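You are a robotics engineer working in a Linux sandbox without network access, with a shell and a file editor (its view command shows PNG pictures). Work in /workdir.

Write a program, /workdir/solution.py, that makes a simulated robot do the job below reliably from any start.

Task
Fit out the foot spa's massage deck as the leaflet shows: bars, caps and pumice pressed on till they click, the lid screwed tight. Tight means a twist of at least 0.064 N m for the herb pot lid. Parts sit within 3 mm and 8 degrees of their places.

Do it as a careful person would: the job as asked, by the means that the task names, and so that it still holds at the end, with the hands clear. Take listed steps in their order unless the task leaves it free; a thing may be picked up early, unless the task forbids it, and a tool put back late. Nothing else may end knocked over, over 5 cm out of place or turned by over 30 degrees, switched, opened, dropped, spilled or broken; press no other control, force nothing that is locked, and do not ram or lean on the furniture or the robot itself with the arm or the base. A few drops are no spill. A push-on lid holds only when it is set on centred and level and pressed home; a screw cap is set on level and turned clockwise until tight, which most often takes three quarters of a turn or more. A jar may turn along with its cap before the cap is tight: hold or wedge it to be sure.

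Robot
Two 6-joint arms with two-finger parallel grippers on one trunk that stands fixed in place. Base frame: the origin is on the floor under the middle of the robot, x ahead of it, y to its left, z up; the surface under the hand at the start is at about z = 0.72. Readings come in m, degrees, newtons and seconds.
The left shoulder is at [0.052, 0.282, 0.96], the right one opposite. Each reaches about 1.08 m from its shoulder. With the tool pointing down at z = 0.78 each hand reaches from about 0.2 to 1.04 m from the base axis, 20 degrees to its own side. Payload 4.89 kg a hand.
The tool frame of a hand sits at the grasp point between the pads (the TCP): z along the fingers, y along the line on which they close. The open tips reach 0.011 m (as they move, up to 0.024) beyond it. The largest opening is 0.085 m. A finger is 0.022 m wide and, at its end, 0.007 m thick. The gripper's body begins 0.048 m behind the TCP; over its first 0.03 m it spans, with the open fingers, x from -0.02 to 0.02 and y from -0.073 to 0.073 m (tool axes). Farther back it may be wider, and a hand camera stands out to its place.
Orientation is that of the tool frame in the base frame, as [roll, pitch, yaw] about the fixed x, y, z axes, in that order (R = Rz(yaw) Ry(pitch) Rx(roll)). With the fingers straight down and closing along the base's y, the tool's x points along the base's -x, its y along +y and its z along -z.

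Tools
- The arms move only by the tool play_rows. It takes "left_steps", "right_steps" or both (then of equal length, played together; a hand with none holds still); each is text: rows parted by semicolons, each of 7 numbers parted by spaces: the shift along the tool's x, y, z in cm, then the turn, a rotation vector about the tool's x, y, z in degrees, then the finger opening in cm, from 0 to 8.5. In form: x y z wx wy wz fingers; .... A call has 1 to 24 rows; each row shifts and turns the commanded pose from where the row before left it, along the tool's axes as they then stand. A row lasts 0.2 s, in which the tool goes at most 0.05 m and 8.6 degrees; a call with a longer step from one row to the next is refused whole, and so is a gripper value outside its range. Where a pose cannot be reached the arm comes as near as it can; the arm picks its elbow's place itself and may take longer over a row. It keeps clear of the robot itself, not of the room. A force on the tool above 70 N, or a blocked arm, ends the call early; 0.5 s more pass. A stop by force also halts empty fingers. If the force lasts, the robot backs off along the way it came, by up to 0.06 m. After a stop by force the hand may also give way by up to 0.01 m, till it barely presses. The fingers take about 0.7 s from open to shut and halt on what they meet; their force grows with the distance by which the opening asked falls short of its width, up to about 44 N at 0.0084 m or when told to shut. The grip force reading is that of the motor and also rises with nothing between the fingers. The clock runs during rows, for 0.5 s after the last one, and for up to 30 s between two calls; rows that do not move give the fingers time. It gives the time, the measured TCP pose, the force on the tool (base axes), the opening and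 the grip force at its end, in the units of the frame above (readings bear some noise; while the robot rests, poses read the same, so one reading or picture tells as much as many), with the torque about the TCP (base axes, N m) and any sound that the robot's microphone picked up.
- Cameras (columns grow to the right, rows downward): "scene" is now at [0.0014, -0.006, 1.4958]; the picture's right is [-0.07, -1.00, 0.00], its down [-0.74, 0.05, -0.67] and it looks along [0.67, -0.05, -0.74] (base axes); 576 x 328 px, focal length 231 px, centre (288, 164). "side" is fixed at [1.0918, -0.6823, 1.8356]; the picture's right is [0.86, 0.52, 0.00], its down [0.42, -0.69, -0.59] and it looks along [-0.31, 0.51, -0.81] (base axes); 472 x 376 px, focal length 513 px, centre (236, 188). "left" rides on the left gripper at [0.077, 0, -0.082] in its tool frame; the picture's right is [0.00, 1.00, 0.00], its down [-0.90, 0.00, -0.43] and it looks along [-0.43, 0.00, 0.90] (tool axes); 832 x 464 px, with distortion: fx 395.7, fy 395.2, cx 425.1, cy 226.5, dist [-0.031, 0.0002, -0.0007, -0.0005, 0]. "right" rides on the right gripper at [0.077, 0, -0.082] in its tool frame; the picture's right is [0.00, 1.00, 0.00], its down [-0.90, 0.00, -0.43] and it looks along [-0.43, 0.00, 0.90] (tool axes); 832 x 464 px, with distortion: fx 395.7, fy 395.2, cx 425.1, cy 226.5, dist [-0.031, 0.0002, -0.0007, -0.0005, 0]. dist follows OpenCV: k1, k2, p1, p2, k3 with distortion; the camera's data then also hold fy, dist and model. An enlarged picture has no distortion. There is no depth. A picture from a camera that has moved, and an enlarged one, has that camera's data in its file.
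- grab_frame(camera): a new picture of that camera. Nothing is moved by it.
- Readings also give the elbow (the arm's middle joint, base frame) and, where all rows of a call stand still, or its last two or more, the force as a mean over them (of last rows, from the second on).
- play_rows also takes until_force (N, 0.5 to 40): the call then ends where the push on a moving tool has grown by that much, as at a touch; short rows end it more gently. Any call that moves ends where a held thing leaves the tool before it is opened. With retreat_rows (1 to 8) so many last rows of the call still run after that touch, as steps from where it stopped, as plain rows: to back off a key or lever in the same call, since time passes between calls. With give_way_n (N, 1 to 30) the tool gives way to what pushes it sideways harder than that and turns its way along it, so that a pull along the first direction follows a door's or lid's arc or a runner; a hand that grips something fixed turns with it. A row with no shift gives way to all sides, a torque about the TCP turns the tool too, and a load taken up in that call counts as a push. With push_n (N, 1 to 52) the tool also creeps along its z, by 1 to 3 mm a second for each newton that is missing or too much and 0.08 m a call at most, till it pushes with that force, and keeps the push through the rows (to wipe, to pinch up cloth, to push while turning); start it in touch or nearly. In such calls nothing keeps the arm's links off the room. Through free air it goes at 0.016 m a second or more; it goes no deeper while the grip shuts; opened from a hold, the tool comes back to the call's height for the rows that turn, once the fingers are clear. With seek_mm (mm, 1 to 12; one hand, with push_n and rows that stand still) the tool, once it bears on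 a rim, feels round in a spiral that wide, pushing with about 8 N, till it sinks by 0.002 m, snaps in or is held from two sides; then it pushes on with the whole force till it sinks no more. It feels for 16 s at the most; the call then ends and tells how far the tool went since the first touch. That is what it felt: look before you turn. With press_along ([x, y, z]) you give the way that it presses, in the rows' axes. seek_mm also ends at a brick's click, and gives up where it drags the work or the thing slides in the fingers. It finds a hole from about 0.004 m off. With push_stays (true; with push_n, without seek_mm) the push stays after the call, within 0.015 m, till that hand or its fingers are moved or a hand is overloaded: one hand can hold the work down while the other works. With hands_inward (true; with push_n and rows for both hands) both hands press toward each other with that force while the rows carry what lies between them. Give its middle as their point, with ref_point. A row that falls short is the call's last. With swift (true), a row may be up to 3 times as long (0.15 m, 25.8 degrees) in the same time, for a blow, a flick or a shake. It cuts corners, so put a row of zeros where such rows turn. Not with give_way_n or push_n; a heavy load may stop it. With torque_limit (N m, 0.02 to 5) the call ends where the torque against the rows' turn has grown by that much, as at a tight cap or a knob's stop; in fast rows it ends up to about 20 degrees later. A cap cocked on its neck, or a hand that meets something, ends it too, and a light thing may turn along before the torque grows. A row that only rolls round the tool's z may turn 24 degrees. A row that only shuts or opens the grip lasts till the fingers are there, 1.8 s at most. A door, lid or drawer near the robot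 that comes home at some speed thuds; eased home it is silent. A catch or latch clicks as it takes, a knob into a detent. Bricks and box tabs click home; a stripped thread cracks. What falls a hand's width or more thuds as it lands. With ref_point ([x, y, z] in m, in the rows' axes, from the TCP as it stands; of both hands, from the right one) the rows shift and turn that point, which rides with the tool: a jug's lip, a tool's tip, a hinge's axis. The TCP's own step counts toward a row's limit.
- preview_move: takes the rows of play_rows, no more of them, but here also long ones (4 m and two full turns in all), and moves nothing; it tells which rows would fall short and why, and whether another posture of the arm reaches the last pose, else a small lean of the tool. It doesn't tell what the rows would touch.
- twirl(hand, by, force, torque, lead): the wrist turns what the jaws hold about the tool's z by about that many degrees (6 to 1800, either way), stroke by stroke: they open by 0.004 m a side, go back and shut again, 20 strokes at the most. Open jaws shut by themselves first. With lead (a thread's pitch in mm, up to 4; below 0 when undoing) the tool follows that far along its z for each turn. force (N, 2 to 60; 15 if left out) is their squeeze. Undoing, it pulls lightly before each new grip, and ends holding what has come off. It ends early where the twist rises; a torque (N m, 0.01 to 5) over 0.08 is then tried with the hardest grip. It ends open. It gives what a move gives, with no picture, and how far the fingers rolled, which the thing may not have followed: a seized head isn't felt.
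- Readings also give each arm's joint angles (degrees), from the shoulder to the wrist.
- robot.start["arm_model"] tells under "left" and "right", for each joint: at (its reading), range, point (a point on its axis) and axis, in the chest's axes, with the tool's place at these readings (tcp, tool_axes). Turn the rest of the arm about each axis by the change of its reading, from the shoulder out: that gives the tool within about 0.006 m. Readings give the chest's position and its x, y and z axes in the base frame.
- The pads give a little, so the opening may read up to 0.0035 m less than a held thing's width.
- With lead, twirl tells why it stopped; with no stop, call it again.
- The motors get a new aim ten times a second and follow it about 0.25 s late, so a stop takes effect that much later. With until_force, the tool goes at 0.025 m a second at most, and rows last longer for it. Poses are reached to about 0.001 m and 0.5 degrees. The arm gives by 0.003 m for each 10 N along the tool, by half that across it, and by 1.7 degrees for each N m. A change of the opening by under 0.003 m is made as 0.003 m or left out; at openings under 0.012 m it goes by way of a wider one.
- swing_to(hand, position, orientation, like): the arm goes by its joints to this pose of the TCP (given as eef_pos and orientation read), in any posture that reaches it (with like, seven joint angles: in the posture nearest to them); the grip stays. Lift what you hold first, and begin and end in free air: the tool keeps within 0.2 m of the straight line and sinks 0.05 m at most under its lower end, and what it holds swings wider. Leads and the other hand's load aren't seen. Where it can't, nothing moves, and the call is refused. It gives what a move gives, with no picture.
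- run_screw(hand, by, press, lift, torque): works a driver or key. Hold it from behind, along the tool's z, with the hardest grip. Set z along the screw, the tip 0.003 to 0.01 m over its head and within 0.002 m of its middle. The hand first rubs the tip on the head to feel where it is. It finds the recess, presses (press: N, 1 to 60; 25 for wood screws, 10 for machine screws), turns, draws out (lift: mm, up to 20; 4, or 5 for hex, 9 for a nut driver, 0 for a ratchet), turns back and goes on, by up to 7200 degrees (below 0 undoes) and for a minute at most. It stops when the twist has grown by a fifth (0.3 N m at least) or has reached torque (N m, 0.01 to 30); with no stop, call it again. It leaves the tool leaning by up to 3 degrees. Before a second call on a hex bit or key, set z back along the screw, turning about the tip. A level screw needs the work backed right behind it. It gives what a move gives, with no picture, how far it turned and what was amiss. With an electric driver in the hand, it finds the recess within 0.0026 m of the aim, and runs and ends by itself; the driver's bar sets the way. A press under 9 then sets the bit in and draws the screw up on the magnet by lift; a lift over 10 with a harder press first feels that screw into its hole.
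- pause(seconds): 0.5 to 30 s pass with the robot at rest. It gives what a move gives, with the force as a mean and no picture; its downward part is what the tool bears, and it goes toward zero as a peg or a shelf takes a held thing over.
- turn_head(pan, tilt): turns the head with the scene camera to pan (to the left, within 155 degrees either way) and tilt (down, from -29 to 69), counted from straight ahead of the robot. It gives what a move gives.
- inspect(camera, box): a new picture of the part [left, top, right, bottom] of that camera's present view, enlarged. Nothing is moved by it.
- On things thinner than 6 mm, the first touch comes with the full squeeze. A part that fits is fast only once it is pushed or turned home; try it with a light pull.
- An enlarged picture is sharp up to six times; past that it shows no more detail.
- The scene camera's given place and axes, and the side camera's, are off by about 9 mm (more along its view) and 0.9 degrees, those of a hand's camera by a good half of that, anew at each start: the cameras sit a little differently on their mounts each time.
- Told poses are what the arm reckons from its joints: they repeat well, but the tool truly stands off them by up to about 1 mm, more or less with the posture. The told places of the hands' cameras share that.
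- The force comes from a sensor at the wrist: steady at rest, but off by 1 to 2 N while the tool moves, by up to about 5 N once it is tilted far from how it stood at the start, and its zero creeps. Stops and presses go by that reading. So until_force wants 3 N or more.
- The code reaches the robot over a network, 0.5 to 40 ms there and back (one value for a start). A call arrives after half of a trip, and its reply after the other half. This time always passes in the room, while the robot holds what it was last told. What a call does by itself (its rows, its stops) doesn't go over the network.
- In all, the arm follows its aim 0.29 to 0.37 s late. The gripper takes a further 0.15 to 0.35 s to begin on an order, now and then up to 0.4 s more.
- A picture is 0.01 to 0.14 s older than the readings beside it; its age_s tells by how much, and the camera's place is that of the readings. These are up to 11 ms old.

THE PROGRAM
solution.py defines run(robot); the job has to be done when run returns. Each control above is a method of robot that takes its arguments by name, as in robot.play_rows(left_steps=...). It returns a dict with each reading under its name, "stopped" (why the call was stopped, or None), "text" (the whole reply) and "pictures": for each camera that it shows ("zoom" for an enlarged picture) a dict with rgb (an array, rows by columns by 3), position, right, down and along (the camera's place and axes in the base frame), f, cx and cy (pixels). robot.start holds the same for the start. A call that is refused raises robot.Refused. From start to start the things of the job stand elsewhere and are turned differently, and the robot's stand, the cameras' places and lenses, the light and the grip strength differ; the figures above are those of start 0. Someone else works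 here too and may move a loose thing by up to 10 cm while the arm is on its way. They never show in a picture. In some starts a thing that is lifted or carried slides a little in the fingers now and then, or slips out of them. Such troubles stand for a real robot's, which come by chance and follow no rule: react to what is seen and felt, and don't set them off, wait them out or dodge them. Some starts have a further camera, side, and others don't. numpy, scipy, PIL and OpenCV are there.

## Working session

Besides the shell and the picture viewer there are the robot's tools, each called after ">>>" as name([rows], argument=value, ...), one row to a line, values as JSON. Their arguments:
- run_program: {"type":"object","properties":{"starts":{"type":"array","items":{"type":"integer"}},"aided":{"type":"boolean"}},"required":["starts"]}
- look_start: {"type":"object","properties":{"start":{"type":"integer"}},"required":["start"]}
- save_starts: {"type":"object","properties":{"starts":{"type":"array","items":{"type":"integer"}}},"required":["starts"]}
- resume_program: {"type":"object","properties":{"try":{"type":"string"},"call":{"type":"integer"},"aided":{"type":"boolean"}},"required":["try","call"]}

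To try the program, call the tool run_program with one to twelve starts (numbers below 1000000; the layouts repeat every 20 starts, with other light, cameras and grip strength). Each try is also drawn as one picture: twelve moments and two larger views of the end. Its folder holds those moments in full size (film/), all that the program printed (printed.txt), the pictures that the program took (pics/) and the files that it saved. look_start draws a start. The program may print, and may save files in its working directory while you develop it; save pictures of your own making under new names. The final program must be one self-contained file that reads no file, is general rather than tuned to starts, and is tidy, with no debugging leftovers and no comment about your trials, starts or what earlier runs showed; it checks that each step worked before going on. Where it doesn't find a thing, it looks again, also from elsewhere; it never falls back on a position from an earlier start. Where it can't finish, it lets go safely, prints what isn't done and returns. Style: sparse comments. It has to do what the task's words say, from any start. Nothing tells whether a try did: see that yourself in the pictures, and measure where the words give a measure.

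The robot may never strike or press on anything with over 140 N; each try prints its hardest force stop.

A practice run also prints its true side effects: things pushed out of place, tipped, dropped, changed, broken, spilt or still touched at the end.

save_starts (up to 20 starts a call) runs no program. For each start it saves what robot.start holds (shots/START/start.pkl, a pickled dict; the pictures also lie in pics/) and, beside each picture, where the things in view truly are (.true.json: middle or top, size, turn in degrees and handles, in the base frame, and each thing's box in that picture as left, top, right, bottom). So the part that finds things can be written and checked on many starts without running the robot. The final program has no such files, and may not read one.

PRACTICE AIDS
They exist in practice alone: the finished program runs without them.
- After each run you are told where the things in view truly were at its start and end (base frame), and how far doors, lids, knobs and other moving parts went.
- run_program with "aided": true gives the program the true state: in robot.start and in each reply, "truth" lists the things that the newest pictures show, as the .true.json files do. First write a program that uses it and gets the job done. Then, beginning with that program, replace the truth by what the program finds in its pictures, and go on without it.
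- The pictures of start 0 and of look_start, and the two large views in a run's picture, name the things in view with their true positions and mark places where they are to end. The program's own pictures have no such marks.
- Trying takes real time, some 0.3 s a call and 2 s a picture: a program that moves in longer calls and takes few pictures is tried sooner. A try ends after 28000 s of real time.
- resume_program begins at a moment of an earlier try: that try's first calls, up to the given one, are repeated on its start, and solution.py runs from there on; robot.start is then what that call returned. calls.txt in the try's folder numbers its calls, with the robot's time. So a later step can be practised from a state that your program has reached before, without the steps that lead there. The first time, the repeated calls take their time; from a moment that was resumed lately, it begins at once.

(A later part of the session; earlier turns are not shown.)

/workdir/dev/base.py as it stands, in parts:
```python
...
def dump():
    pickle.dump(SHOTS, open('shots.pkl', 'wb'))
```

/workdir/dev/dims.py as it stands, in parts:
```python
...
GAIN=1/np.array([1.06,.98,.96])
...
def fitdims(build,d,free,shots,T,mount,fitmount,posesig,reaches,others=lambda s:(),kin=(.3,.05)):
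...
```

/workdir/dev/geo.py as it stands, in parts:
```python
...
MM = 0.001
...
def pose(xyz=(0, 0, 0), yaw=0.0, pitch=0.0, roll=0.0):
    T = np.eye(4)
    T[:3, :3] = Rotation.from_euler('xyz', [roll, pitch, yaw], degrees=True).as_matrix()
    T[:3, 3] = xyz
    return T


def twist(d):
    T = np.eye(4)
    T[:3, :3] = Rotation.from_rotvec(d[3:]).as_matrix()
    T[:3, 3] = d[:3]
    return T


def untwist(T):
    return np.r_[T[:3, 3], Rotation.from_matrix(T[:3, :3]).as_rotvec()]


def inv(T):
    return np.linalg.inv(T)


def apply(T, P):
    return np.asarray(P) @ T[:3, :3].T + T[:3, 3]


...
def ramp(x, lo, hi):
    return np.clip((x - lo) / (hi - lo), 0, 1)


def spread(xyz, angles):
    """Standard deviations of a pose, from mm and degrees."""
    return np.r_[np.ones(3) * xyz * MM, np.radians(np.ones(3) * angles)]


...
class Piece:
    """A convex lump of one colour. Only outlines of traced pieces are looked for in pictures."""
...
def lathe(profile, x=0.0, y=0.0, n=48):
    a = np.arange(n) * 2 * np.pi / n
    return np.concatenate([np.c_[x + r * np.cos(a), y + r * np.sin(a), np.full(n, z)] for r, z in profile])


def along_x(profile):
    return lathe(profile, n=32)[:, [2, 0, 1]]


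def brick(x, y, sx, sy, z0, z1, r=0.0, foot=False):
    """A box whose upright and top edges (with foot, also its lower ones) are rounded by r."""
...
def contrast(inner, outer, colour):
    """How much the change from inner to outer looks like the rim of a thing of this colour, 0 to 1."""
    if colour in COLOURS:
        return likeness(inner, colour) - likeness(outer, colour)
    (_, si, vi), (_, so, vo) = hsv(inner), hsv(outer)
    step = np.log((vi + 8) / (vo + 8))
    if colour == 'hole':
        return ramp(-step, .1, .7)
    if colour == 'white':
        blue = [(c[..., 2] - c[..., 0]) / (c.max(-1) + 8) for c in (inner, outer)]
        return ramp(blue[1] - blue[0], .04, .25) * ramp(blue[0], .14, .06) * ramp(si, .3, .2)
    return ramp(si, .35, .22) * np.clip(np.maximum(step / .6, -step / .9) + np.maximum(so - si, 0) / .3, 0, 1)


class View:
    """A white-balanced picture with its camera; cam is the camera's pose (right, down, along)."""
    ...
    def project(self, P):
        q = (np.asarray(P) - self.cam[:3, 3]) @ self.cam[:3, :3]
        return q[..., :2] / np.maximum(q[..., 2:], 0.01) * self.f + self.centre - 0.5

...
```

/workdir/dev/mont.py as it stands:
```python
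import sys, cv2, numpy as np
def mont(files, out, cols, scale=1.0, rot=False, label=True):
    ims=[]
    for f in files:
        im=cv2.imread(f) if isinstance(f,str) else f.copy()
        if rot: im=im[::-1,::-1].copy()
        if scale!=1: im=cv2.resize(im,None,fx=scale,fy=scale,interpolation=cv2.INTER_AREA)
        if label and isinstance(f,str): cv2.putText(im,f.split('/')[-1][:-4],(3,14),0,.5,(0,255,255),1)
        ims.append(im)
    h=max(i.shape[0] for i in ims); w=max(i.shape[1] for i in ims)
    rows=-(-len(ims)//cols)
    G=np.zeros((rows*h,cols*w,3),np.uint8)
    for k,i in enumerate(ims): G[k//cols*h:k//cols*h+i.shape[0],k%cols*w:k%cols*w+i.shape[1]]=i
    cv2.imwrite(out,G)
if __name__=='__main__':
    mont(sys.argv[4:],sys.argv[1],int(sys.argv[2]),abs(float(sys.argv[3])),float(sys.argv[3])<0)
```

View /workdir/pics/m2.png

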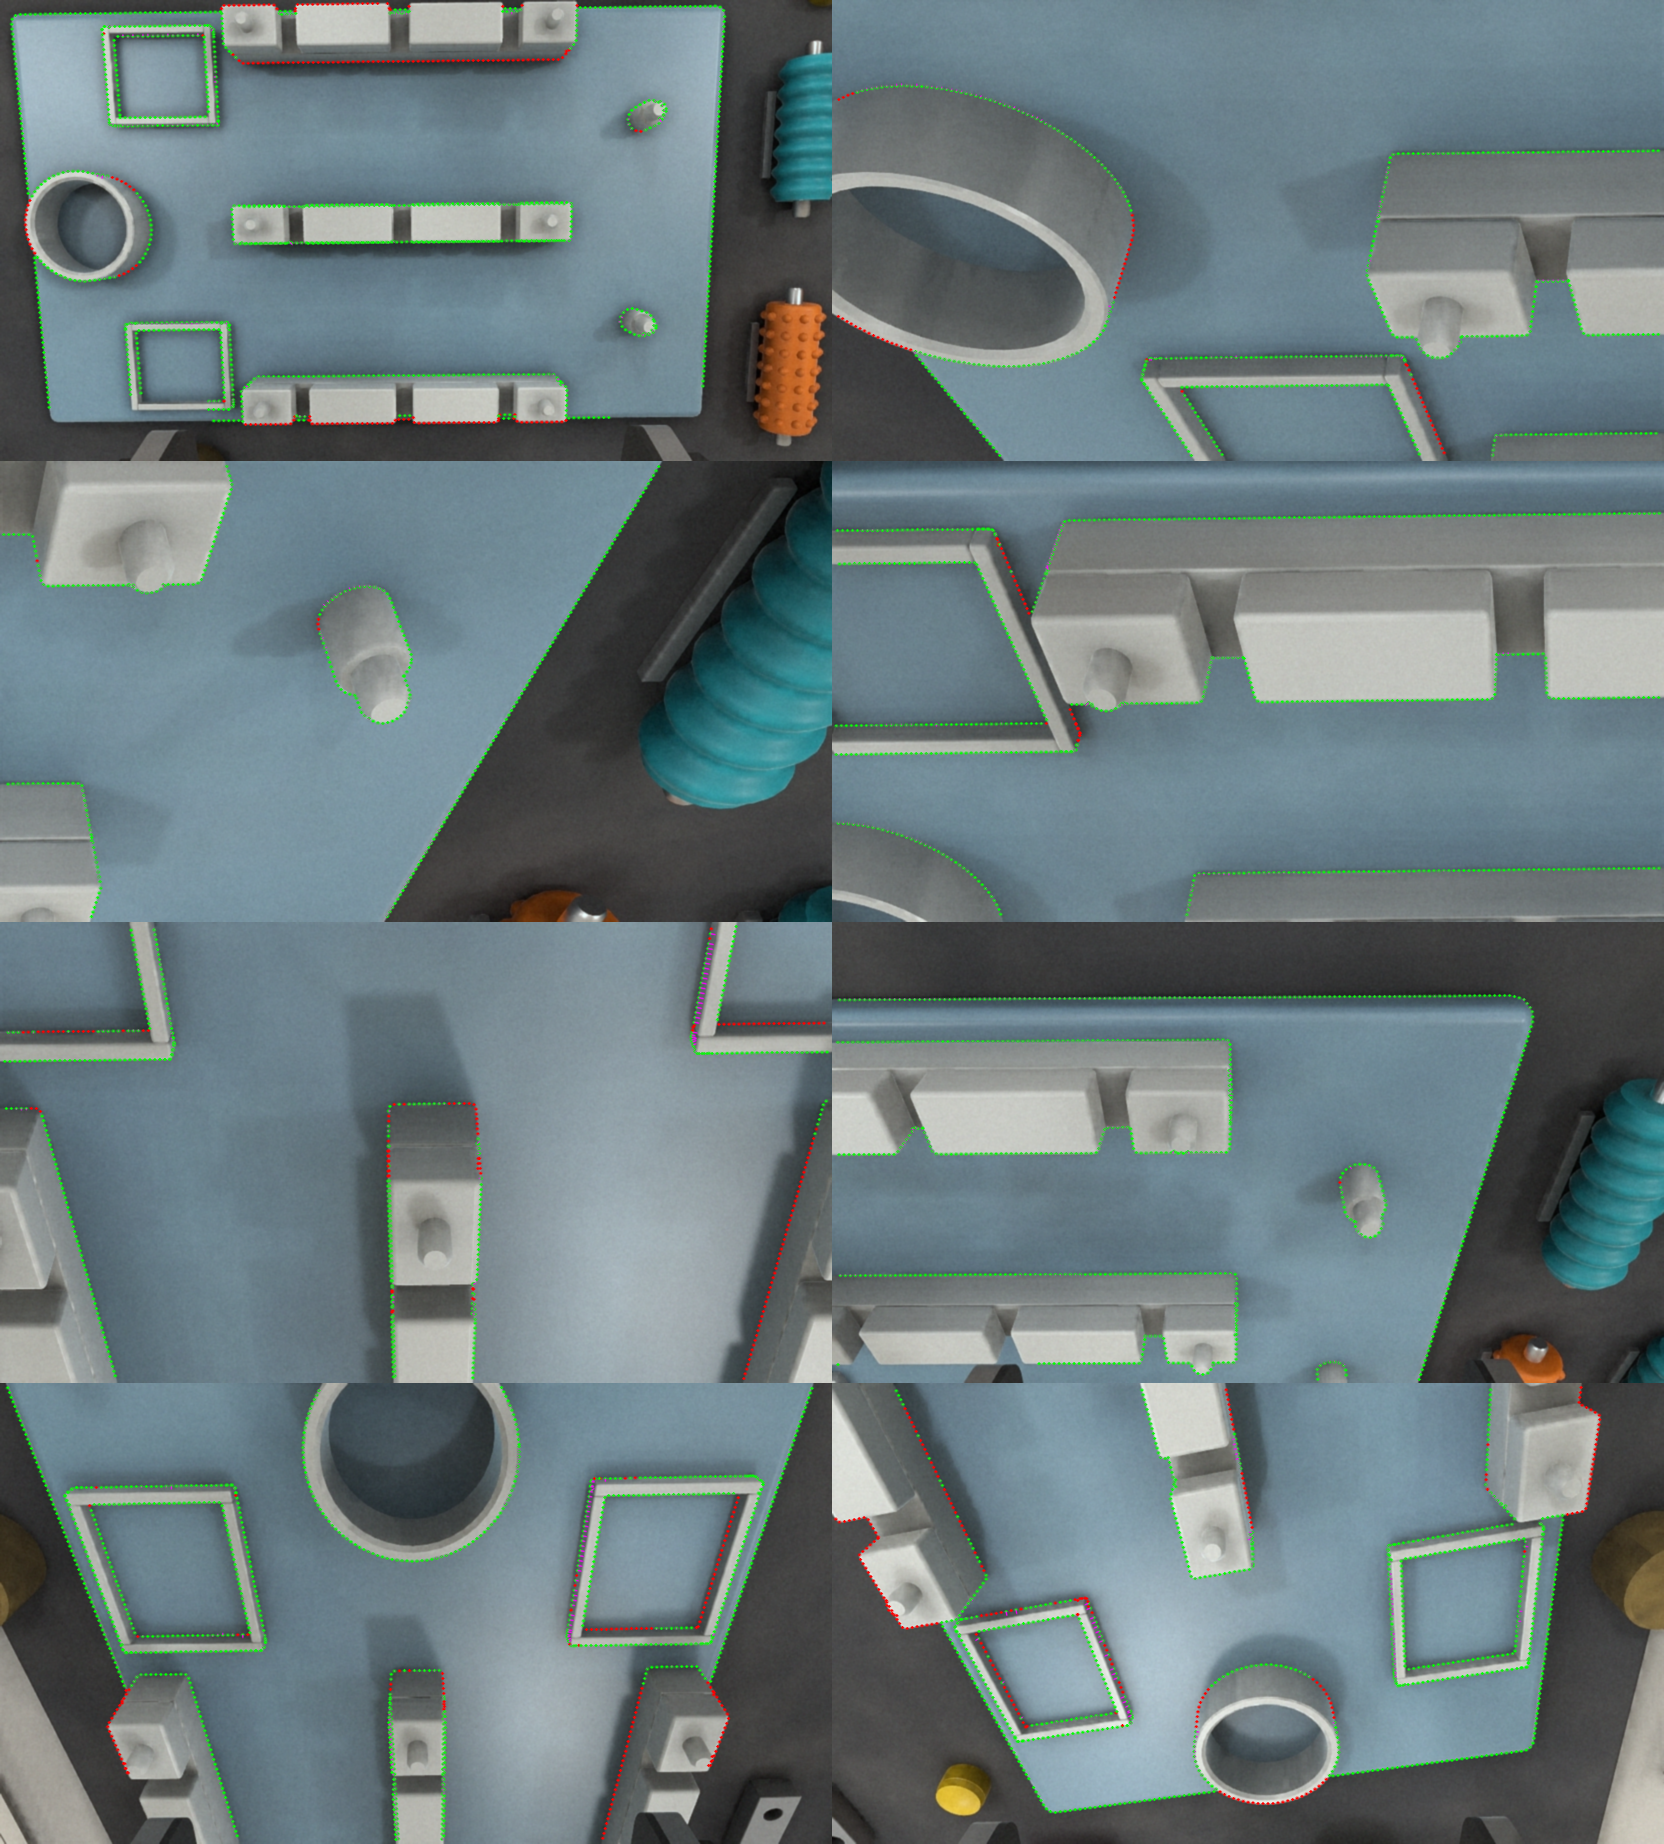

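```bash
cd /workdir; cat > dev/dims_parts.py <<'EOF'
import sys; sys.path.insert(0,'dev')
from dims import *
import dims_deck as dd
d,T,mount=pickle.load(open('dev/deck.pkl','rb'))
d.update(px=0,py=-15,pw=190,pl=320,rail=80,rw=16,rl=144,slot=46,sw=8,peg=62,spx=46,spy=108,fx=66,fy=-107,poty=-141)
shots=[s for s in S if s['tag'].split()[0] in('deck','deckz','pot','spin','rail')]
free=['pz','pr','z1','z2','pegr','pegz','spr','spz','spr2','spz2','fw','fl','fz','ft','potr','potz','poty']
d,T,mount,ims,K=fitdims(dd.build,d,free,shots,T,mount,True,spread([5,5,5],1),[1,.7,.7,.7],dd.fingers)
pickle.dump((d,T,mount),open('dev/deck2.pkl','wb'))
G=lambda d:type('d',(),d)
def cyl(col): return lambda d:[Piece(col,lathe([(d['r'],0),(d['r'],d['h']-d['c']),(d['r']-d['c'],d['h'])]))]
def rib(d):
    g=G(d); p=g.L/7; s=[]
    for i in range(7):
        x=(i-3)*p; s.append(Piece('teal',along_x([(g.r0,x-p/2),(g.r0+(g.r-g.r0)*.72,x-p/6),(g.r,x),(g.r0+(g.r-g.r0)*.72,x+p/6),(g.r0,x+p/2)])+[0,0,13]))
    return s
def stud(d):
    g=G(d); return [Piece('orange',along_x([(g.r-1,-g.L/2),(g.r,1-g.L/2),(g.r,g.L/2-1),(g.r-1,g.L/2)])+[0,0,13])]
parts=dict(
 disc=(cyl('purple'),dict(r=24,h=12,c=.7),(.585,.155,0)),
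 block=(cyl('brown'),dict(r=14,h=24,c=.7),(.869,-.157,0)),
 basket=(cyl('green'),dict(r=19.5,h=30,c=.1),(.762,-.3,0)),
 cap=(lambda d:[Piece('yellow',lathe([(9,0),(9,d['h1']),(d['r2'],d['h'])]))],dict(h1=9,r2=8.3,h=14),(.638,.145,0)),
 lid=(lambda d:[Piece('blue',lathe([(d['r'],0),(d['r'],d['h1']),(d['r2'],d['h'])]))],dict(r=29,h1=30,r2=28,h=34),(.603,-.372,0)),
 pumice=(lambda d:[Piece('grey',lathe([(d['r'],0),(d['r'],d['h1']),(d['r2'],d['h2']),(d['r3'],d['h3']),(1,d['h'])]))],dict(r=17,h1=10,r2=16.5,h2=16,r3=11,h3=19.5,h=21),(.531,-.281,0)),
 pad=(lambda d:[Piece('pink',brick(0,0,d['a'],d['b'],0,d['h'],1.5,True))],dict(a=40,b=34,h=16),(.643,-.275,174)),
 rib=(rib,dict(L=62,r=13,r0=10.5),(.705,.135,0)),
 stud=(stud,dict(L=62,r=11),(.815,.135,0)),
 bar=(lambda d:[Piece('grey',brick(0,0,d['L'],d['w'],9.99,10))]+[Piece('hole',lathe([(d['r'],9.99),(d['r'],10)],k*d['hx'],0,24)) for k in(-1,1)],dict(L=144,w=16,r=3.6,hx=62),(.552,-.165,91)))
out=[]
for n,(b,d,(x,y,yaw)) in parts.items():
    print(n); sh=[s for s in S if s['tag'].split()[0]==n]
    T=pose([x,y,.731],yaw)
    _,T,*_=fitdims(b,d,[],sh,T,mount,False,spread([5,5,3],[.01,.01,3]),[8,8,6,5,4,3],kin=(.01,.001))
    d,T,_,ims,K=fitdims(b,d,list(d),sh,T,mount,False,spread([5,5,3],[.01,.01,3]),[3,3,2,1.5,1,1,.7],kin=(.25,.005))
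    out+=ims
mont(out,'pics/m1.png',5,.45)
EOF
time python3 dev/dims_parts.py
```

```text
rms mm 0.04413327518935024 21107 pose [744.861 -50.204 729.373] -0.0018253275367153753 0.019478850454602927 mount [ 1.625  0.027 -4.561  0.029 -0.158  0.609]
{'px': 0.0, 'py': -15.0, 'pw': 190.0, 'pl': 320.0, 'pz': 12.65, 'pr': 4.3, 'rail': 80.0, 'rw': 16.0, 'rl': 144.0, 'z1': 26.34, 'z2': 37.24, 'slot': 46.0, 'sw': 8.0, 'rr': 1.0, 'peg': 62.0, 'pegr': 3.33, 'pegz': 45.11, 'spx': 46.0, 'spy': 108.0, 'spr': 5.55, 'spz': 25.72, 'spr2': 3.59, 'spz2': 34.37, 'fx': 66.0, 'fy': -107.0, 'fw': 41.38, 'fl': 47.41, 'fz': 17.46, 'ft': 2.82, 'poty': -140.91, 'potr': 23.79, 'potz': 30.48}
disc
rms mm 0.1602395853602883 635 pose [584.975 154.699 728.376] -0.7752868994346761 0.0538720860207111 mount [ 1.625  0.027 -4.561  0.029 -0.158  0.609]
{'r': 24.0, 'h': 12.0, 'c': 0.7}
rms mm 0.02645788417285272 638 pose [584.98  154.749 728.061] -0.5578376635202783 0.05318425727273435 mount [ 1.625  0.027 -4.561  0.029 -0.158  0.609]
{'r': 24.01, 'h': 12.48, 'c': 0.65}
block
rms mm 0.3517429038907792 475 pose [ 868.952 -157.264  727.5  ] 3.120630791057337 0.002093334068824398 mount [ 1.625  0.027 -4.561  0.029 -0.158  0.609]
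{'r': 14.0, 'h': 24.0, 'c': 0.7}
rms mm 0.018792352885498714 465 pose [ 868.803 -157.378  728.734] 4.11953072785394 0.00228379918160851 mount [ 1.625  0.027 -4.561  0.029 -0.158  0.609]
{'r': 13.99, 'h': 22.88, 'c': 1.31}
basket
rms mm 0.2012370859225529 643 pose [ 761.946 -300.066  727.919] 0.3811363029161305 0.01702480981896431 mount [ 1.625  0.027 -4.561  0.029 -0.158  0.609]
{'r': 19.5, 'h': 30.0, 'c': 0.1}
rms mm 0.023331324249914413 636 pose [ 761.877 -300.132  728.803] 0.05505535874140596 0.01570028498673212 mount [ 1.625  0.027 -4.561  0.029 -0.158  0.609]
{'r': 19.51, 'h': 28.68, 'c': -0.02}
cap
rms mm 0.36773723745307807 280 pose [637.746 144.631 727.27 ] 5.846143818988434 0.006450862543083622 mount [ 1.625  0.027 -4.561  0.029 -0.158  0.609]
{'h1': 9.0, 'r2': 8.3, 'h': 14.0}
rms mm 0.11605445976334076 270 pose [637.601 144.471 728.095] 6.596938488258162 0.007825013679147645 mount [ 1.625  0.027 -4.561  0.029 -0.158  0.609]
{'h1': 10.27, 'r2': 8.71, 'h': 11.21}
lid
rms mm 1.060843530767264 672 pose [ 593.583 -360.902  725.237] -14.06703230843107 0.019355380273176955 mount [ 1.625  0.027 -4.561  0.029 -0.158  0.609]
{'r': 29.0, 'h1': 30.0, 'r2': 28.0, 'h': 34.0}
rms mm 0.07860168228867039 668 pose [ 593.029 -361.766  728.234] -16.403538573894732 0.02018730169001483 mount [ 1.625  0.027 -4.561  0.029 -0.158  0.609]
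{'r': 28.01, 'h1': 30.15, 'r2': 27.07, 'h': 32.04}
pumice
rms mm 1.1942517516923756 410 pose [ 534.588 -278.844  728.358] -12.149230169161319 0.020089937965718115 mount [ 1.625  0.027 -4.561  0.029 -0.158  0.609]
{'r': 17.0, 'h1': 10.0, 'r2': 16.5, 'h2': 16.0, 'r3': 11.0, 'h3': 19.5, 'h': 21.0}
rms mm 0.02123273658890171 429 pose [ 533.782 -277.238  728.313] -10.886699867173647 0.020742036183537264 mount [ 1.625  0.027 -4.561  0.029 -0.158  0.609]
{'r': 18.99, 'h1': 8.75, 'r2': 18.5, 'h2': 13.48, 'r3': 13.99, 'h3': 18.51, 'h': 21.0}
pad
rms mm 0.16876745914409438 627 pose [ 642.861 -275.168  727.986] 173.9400498330649 0.0255735763181639 mount [ 1.625  0.027 -4.561  0.029 -0.158  0.609]
{'a': 40.0, 'b': 34.0, 'h': 16.0}
rms mm 0.02365646579493567 629 pose [ 642.877 -275.177  727.711] 173.81046833849652 0.02248884000624628 mount [ 1.625  0.027 -4.561  0.029 -0.158  0.609]
{'a': 39.95, 'b': 33.91, 'h': 16.62}
rib
rms mm 0.16101433087871572 790 pose [704.64  134.798 727.65 ] 0.024268085780804135 0.011901794450965725 mount [ 1.625  0.027 -4.561  0.029 -0.158  0.609]
{'L': 62.0, 'r': 13.0, 'r0': 10.5}
rms mm 0.10454732961798036 797 pose [704.623 134.857 727.554] -0.012851372090285135 0.009743892417058368 mount [ 1.625  0.027 -4.561  0.029 -0.158  0.609]
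{'L': 62.1, 'r': 13.06, 'r0': 10.26}
stud
rms mm 0.5511877865865799 679 pose [814.798 134.594 727.256] -0.1733565939412707 0.01893357327017367 mount [ 1.625  0.027 -4.561  0.029 -0.158  0.609]
{'L': 62.0, 'r': 11.0}
rms mm 0.15161356514796537 508 pose [814.818 134.622 727.141] -0.10926644625715153 0.033674177478059196 mount [ 1.625  0.027 -4.561  0.029 -0.158  0.609]
{'L': 61.66, 'r': 11.18}
bar
rms mm 0.2768444474788646 755 pose [ 551.48  -165.295  727.873] 90.84771139727418 0.015332425748757783 mount [ 1.625  0.027 -4.561  0.029 -0.158  0.609]
{'L': 144.0, 'w': 16.0, 'r': 3.6, 'hx': 62.0}
rms mm 0.10717306983689821 750 pose [ 551.358 -165.44   728.01 ] 90.7650883803321 0.024719708547193315 mount [ 1.625  0.027 -4.561  0.029 -0.158  0.609]
{'L': 143.38, 'w': 16.8, 'r': 3.5, 'hx': 61.89}
real	0m13.413s
user	0m15.987s
sys	0m0.787s
```

View /workdir/pics/m1.png

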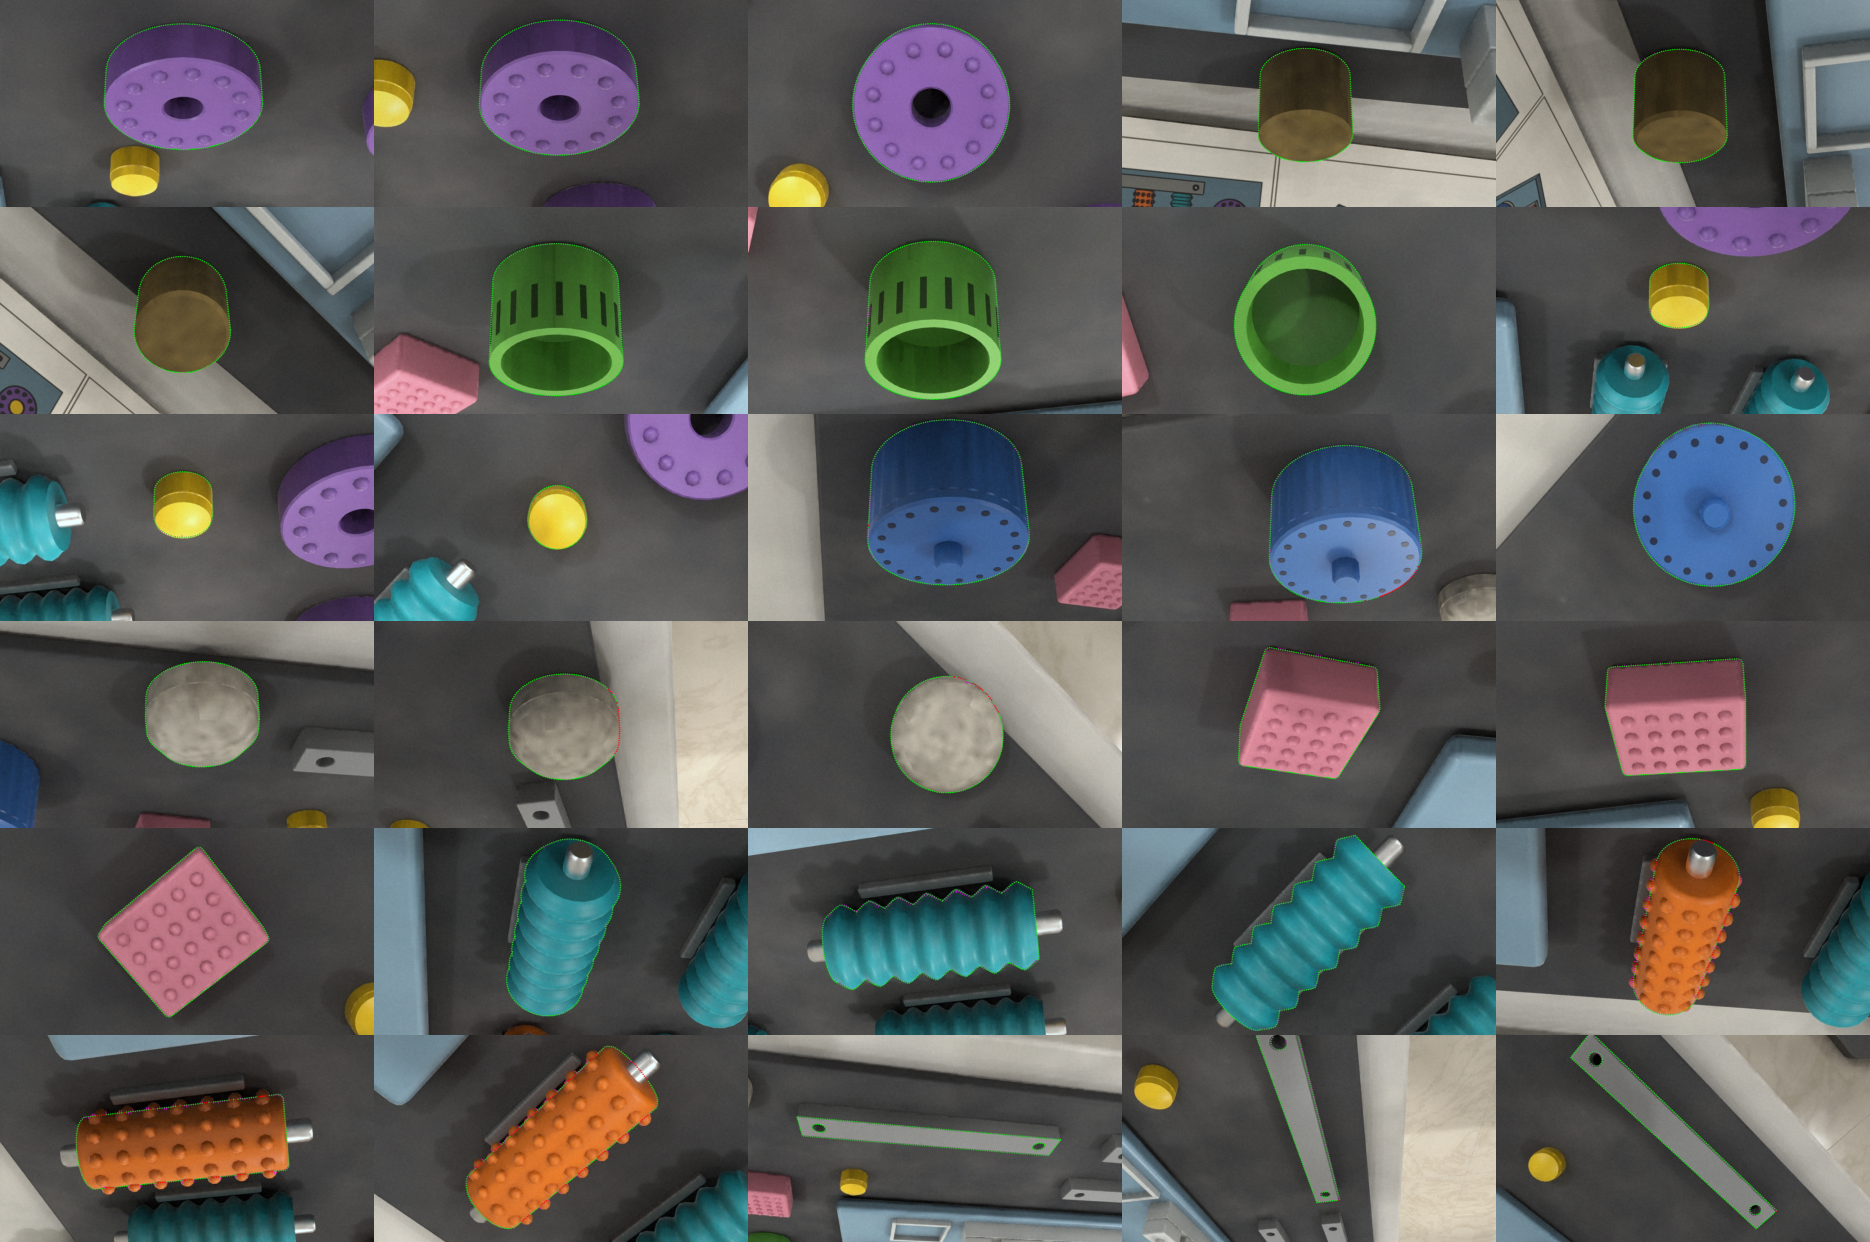

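```bash
cd /workdir; python3 - <<'EOF'
import re
s=open('dev/geo.py').read()
s=s.replace("""    if colour == 'hole':
        return ramp(-step, .1, .7)""","""    if colour in ('hole', 'black'):
        return ramp(-step, .1, .7 if colour == 'hole' else 1.1)""")
open('dev/geo.py','w').write(s)
EOF
cat > dev/dims_fing.py <<'EOF'
import sys; sys.path.insert(0,'dev')
from dims import *
d,T,mount=pickle.load(open('dev/deck2.pkl','rb'))
NOM=np.eye(4); NOM[:3,:3]=np.array([[0,1,0],[np.cos(np.radians(25.5)),0,np.sin(np.radians(25.5))],[np.sin(np.radians(25.5)),0,-np.cos(np.radians(25.5))]]).T; NOM[:3,3]=[-.077,0,.0813]
F=np.diag([-1.,1,-1,1]); acc=[]
for s in S:
    H=np.eye(4); H[:3,:3]=s['R']; H[:3,3]=s['p']; acc.append(untwist(inv(NOM)@inv(H@F)@View(s,GAIN,np.eye(4)).told))
print('nominal residual',np.mean(acc,0)/spread(1,1),np.std(acc,0)/spread(1,1))
NOM=NOM@twist(np.mean(acc,0)); print(NOM.round(5))
out=[]
for s in [s for s in S if s['tag'].startswith('fing')]:
    v=View(s,GAIN,mount); H=v.told@inv(NOM); w=s['width']*500; tip=np.sqrt(57**2-(w-6.5)**2)-33.2
    im=cv2.resize(np.clip(v.rgb[...,::-1]*1.8,0,255).astype(np.uint8),None,fx=2,fy=2,interpolation=cv2.INTER_CUBIC)
    def box(x,y0,y1,z0,z1,c):
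        for k in(-1,1):
            P=np.array([[a,k*b,cc] for a in(-x,x) for b in(y0,y1) for cc in(z0,z1)])*MM
            uv=(v.project(apply(H,P))+.5)*2-.5
            for i in range(8):
                for j in(1,2,4):
                    if i^j>i: cv2.line(im,tuple(np.int32(uv[i]*8)),tuple(np.int32(uv[i^j]*8)),c,1,cv2.LINE_AA,3)
    box(11,w,w+7,-tip,38-tip,(0,255,0)); box(7.5,w+7,w+14,9-tip,45-tip,(0,0,255)); box(14,w+1,w+19,37-tip,70-tip,(255,255,0))
    out.append(im[200:,200:-200])
mont([out[i] for i in(0,2,4,6)],'pics/m1.png',2,.75)
EOF
python3 dev/dims_fing.py
```

```text
nominal residual [-0.004  0.033  0.005  0.014 -0.024  0.033] [0.211 0.189 0.163 0.031 0.033 0.022]
[[ 0.001  0.903  0.43  -0.077]
 [ 1.    -0.001 -0.    -0.   ]
 [-0.     0.43  -0.903  0.081]
 [ 0.     0.     0.     1.   ]]
```

View /workdir/pics/m1.png

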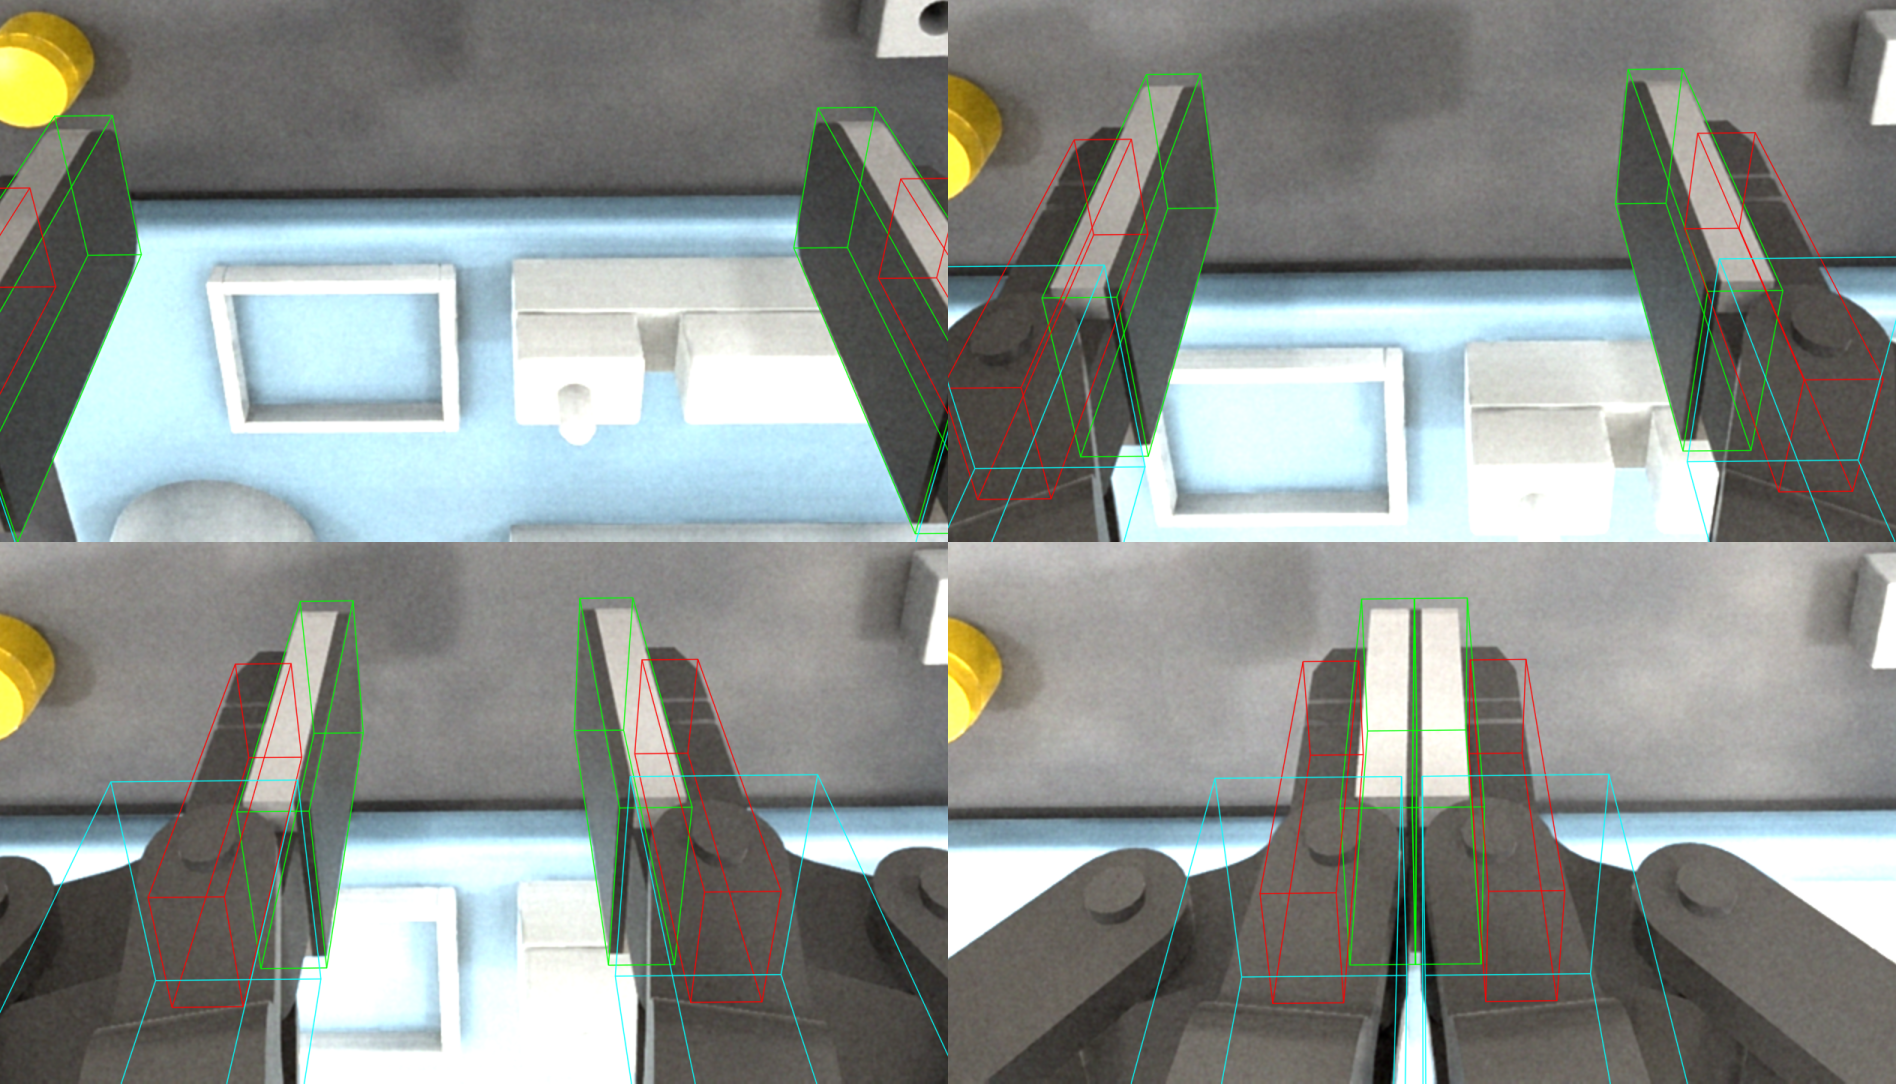

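```bash
cd /workdir; cat > dev/dims_more.py <<'EOF'
import sys; sys.path.insert(0,'dev')
from dims import *
d,TD,mount=pickle.load(open('dev/deck2.pkl','rb'))
def show(tag,T,circles,crop=None):
    s=[s for s in S if s['tag']==tag][0]; v=View(s,GAIN,mount)
    im=cv2.resize(np.clip(v.rgb[...,::-1]*1.3,0,255).astype(np.uint8),None,fx=2,fy=2,interpolation=cv2.INTER_CUBIC); al=[]
    for P in circles:
        uv=(v.project(apply(T,P*MM))+.5)*2-.5; al.append(uv)
        for p in uv: cv2.circle(im,tuple(np.int32(p*8)),10,(0,0,255),-1,cv2.LINE_AA,3)
    c=np.concatenate(al).mean(0).astype(int); x=np.clip(c[0]-310,0,1664-620); y=np.clip(c[1]-300,0,922-600)
    return im[y:y+600,x:x+620]
L=lambda r,z,x=0,y=0:lathe([(r,z)],x,y,40)
out=[]
b=lambda d:[Piece('yellow',lathe([(9,0),(9,d['h1']),(d['r2'],d['h']),(d['r2']/2,d['h']+d['dome']*.75),(.5,d['h']+d['dome'])]))]
sh=[s for s in S if s['tag'].split()[0]=='cap']
dd,T,*_=fitdims(b,dict(h1=8,r2=8.3,h=12,dome=1.5),['h1','r2','h','dome'],sh,pose([.6376,.1446,.7281]),mount,False,spread([5,5,.1],.01),[2,1,1,1,.7,.7],kin=(.25,.005))
out.append(show('cap 10 55',T,[L(9,0),L(9,dd['h1']),L(dd['r2'],dd['h'])]))
T=pose([.593029,-.361766,.728234]); out.append(show('lid 10 55',T,[L(5,32),L(5,39),L(4,41),L(27,32)]))
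T=pose([.58498,.154749,.728061]); out.append(show('disc 45 12',T,[L(6.2,12.5),L(6.2,0)]))
T=pose([.761877,-.300132,.7281]); out.append(show('basket 45 12',T,[L(16.2,29.6),L(16.2,3),L(19.5,29.6)]))
TD=pose([.74486,-.0502,.728]); out.append(show('pot 0 0',TD,[L(20.3,31.2,0,-141),L(20.3,14,0,-141),L(21,31.9,0,-141)]))
T=pose([.70462,.13486,.7406]); out.append(show('rib 45 12',T,[along_x([(3.2,-31),(3.2,-38),(2.7,-38.5)])]))
mont(out,'pics/m1.png',3)
EOF
python3 dev/dims_more.py
```

```text
rms mm 0.12179156602614719 270 pose [637.592 144.474 728.121] -5.2652290387231076e-05 0.0012842949491805931 mount [ 1.625  0.027 -4.561  0.029 -0.158  0.609]
{'h1': 10.07, 'r2': 8.79, 'h': 11.14, 'dome': 1.5}
```

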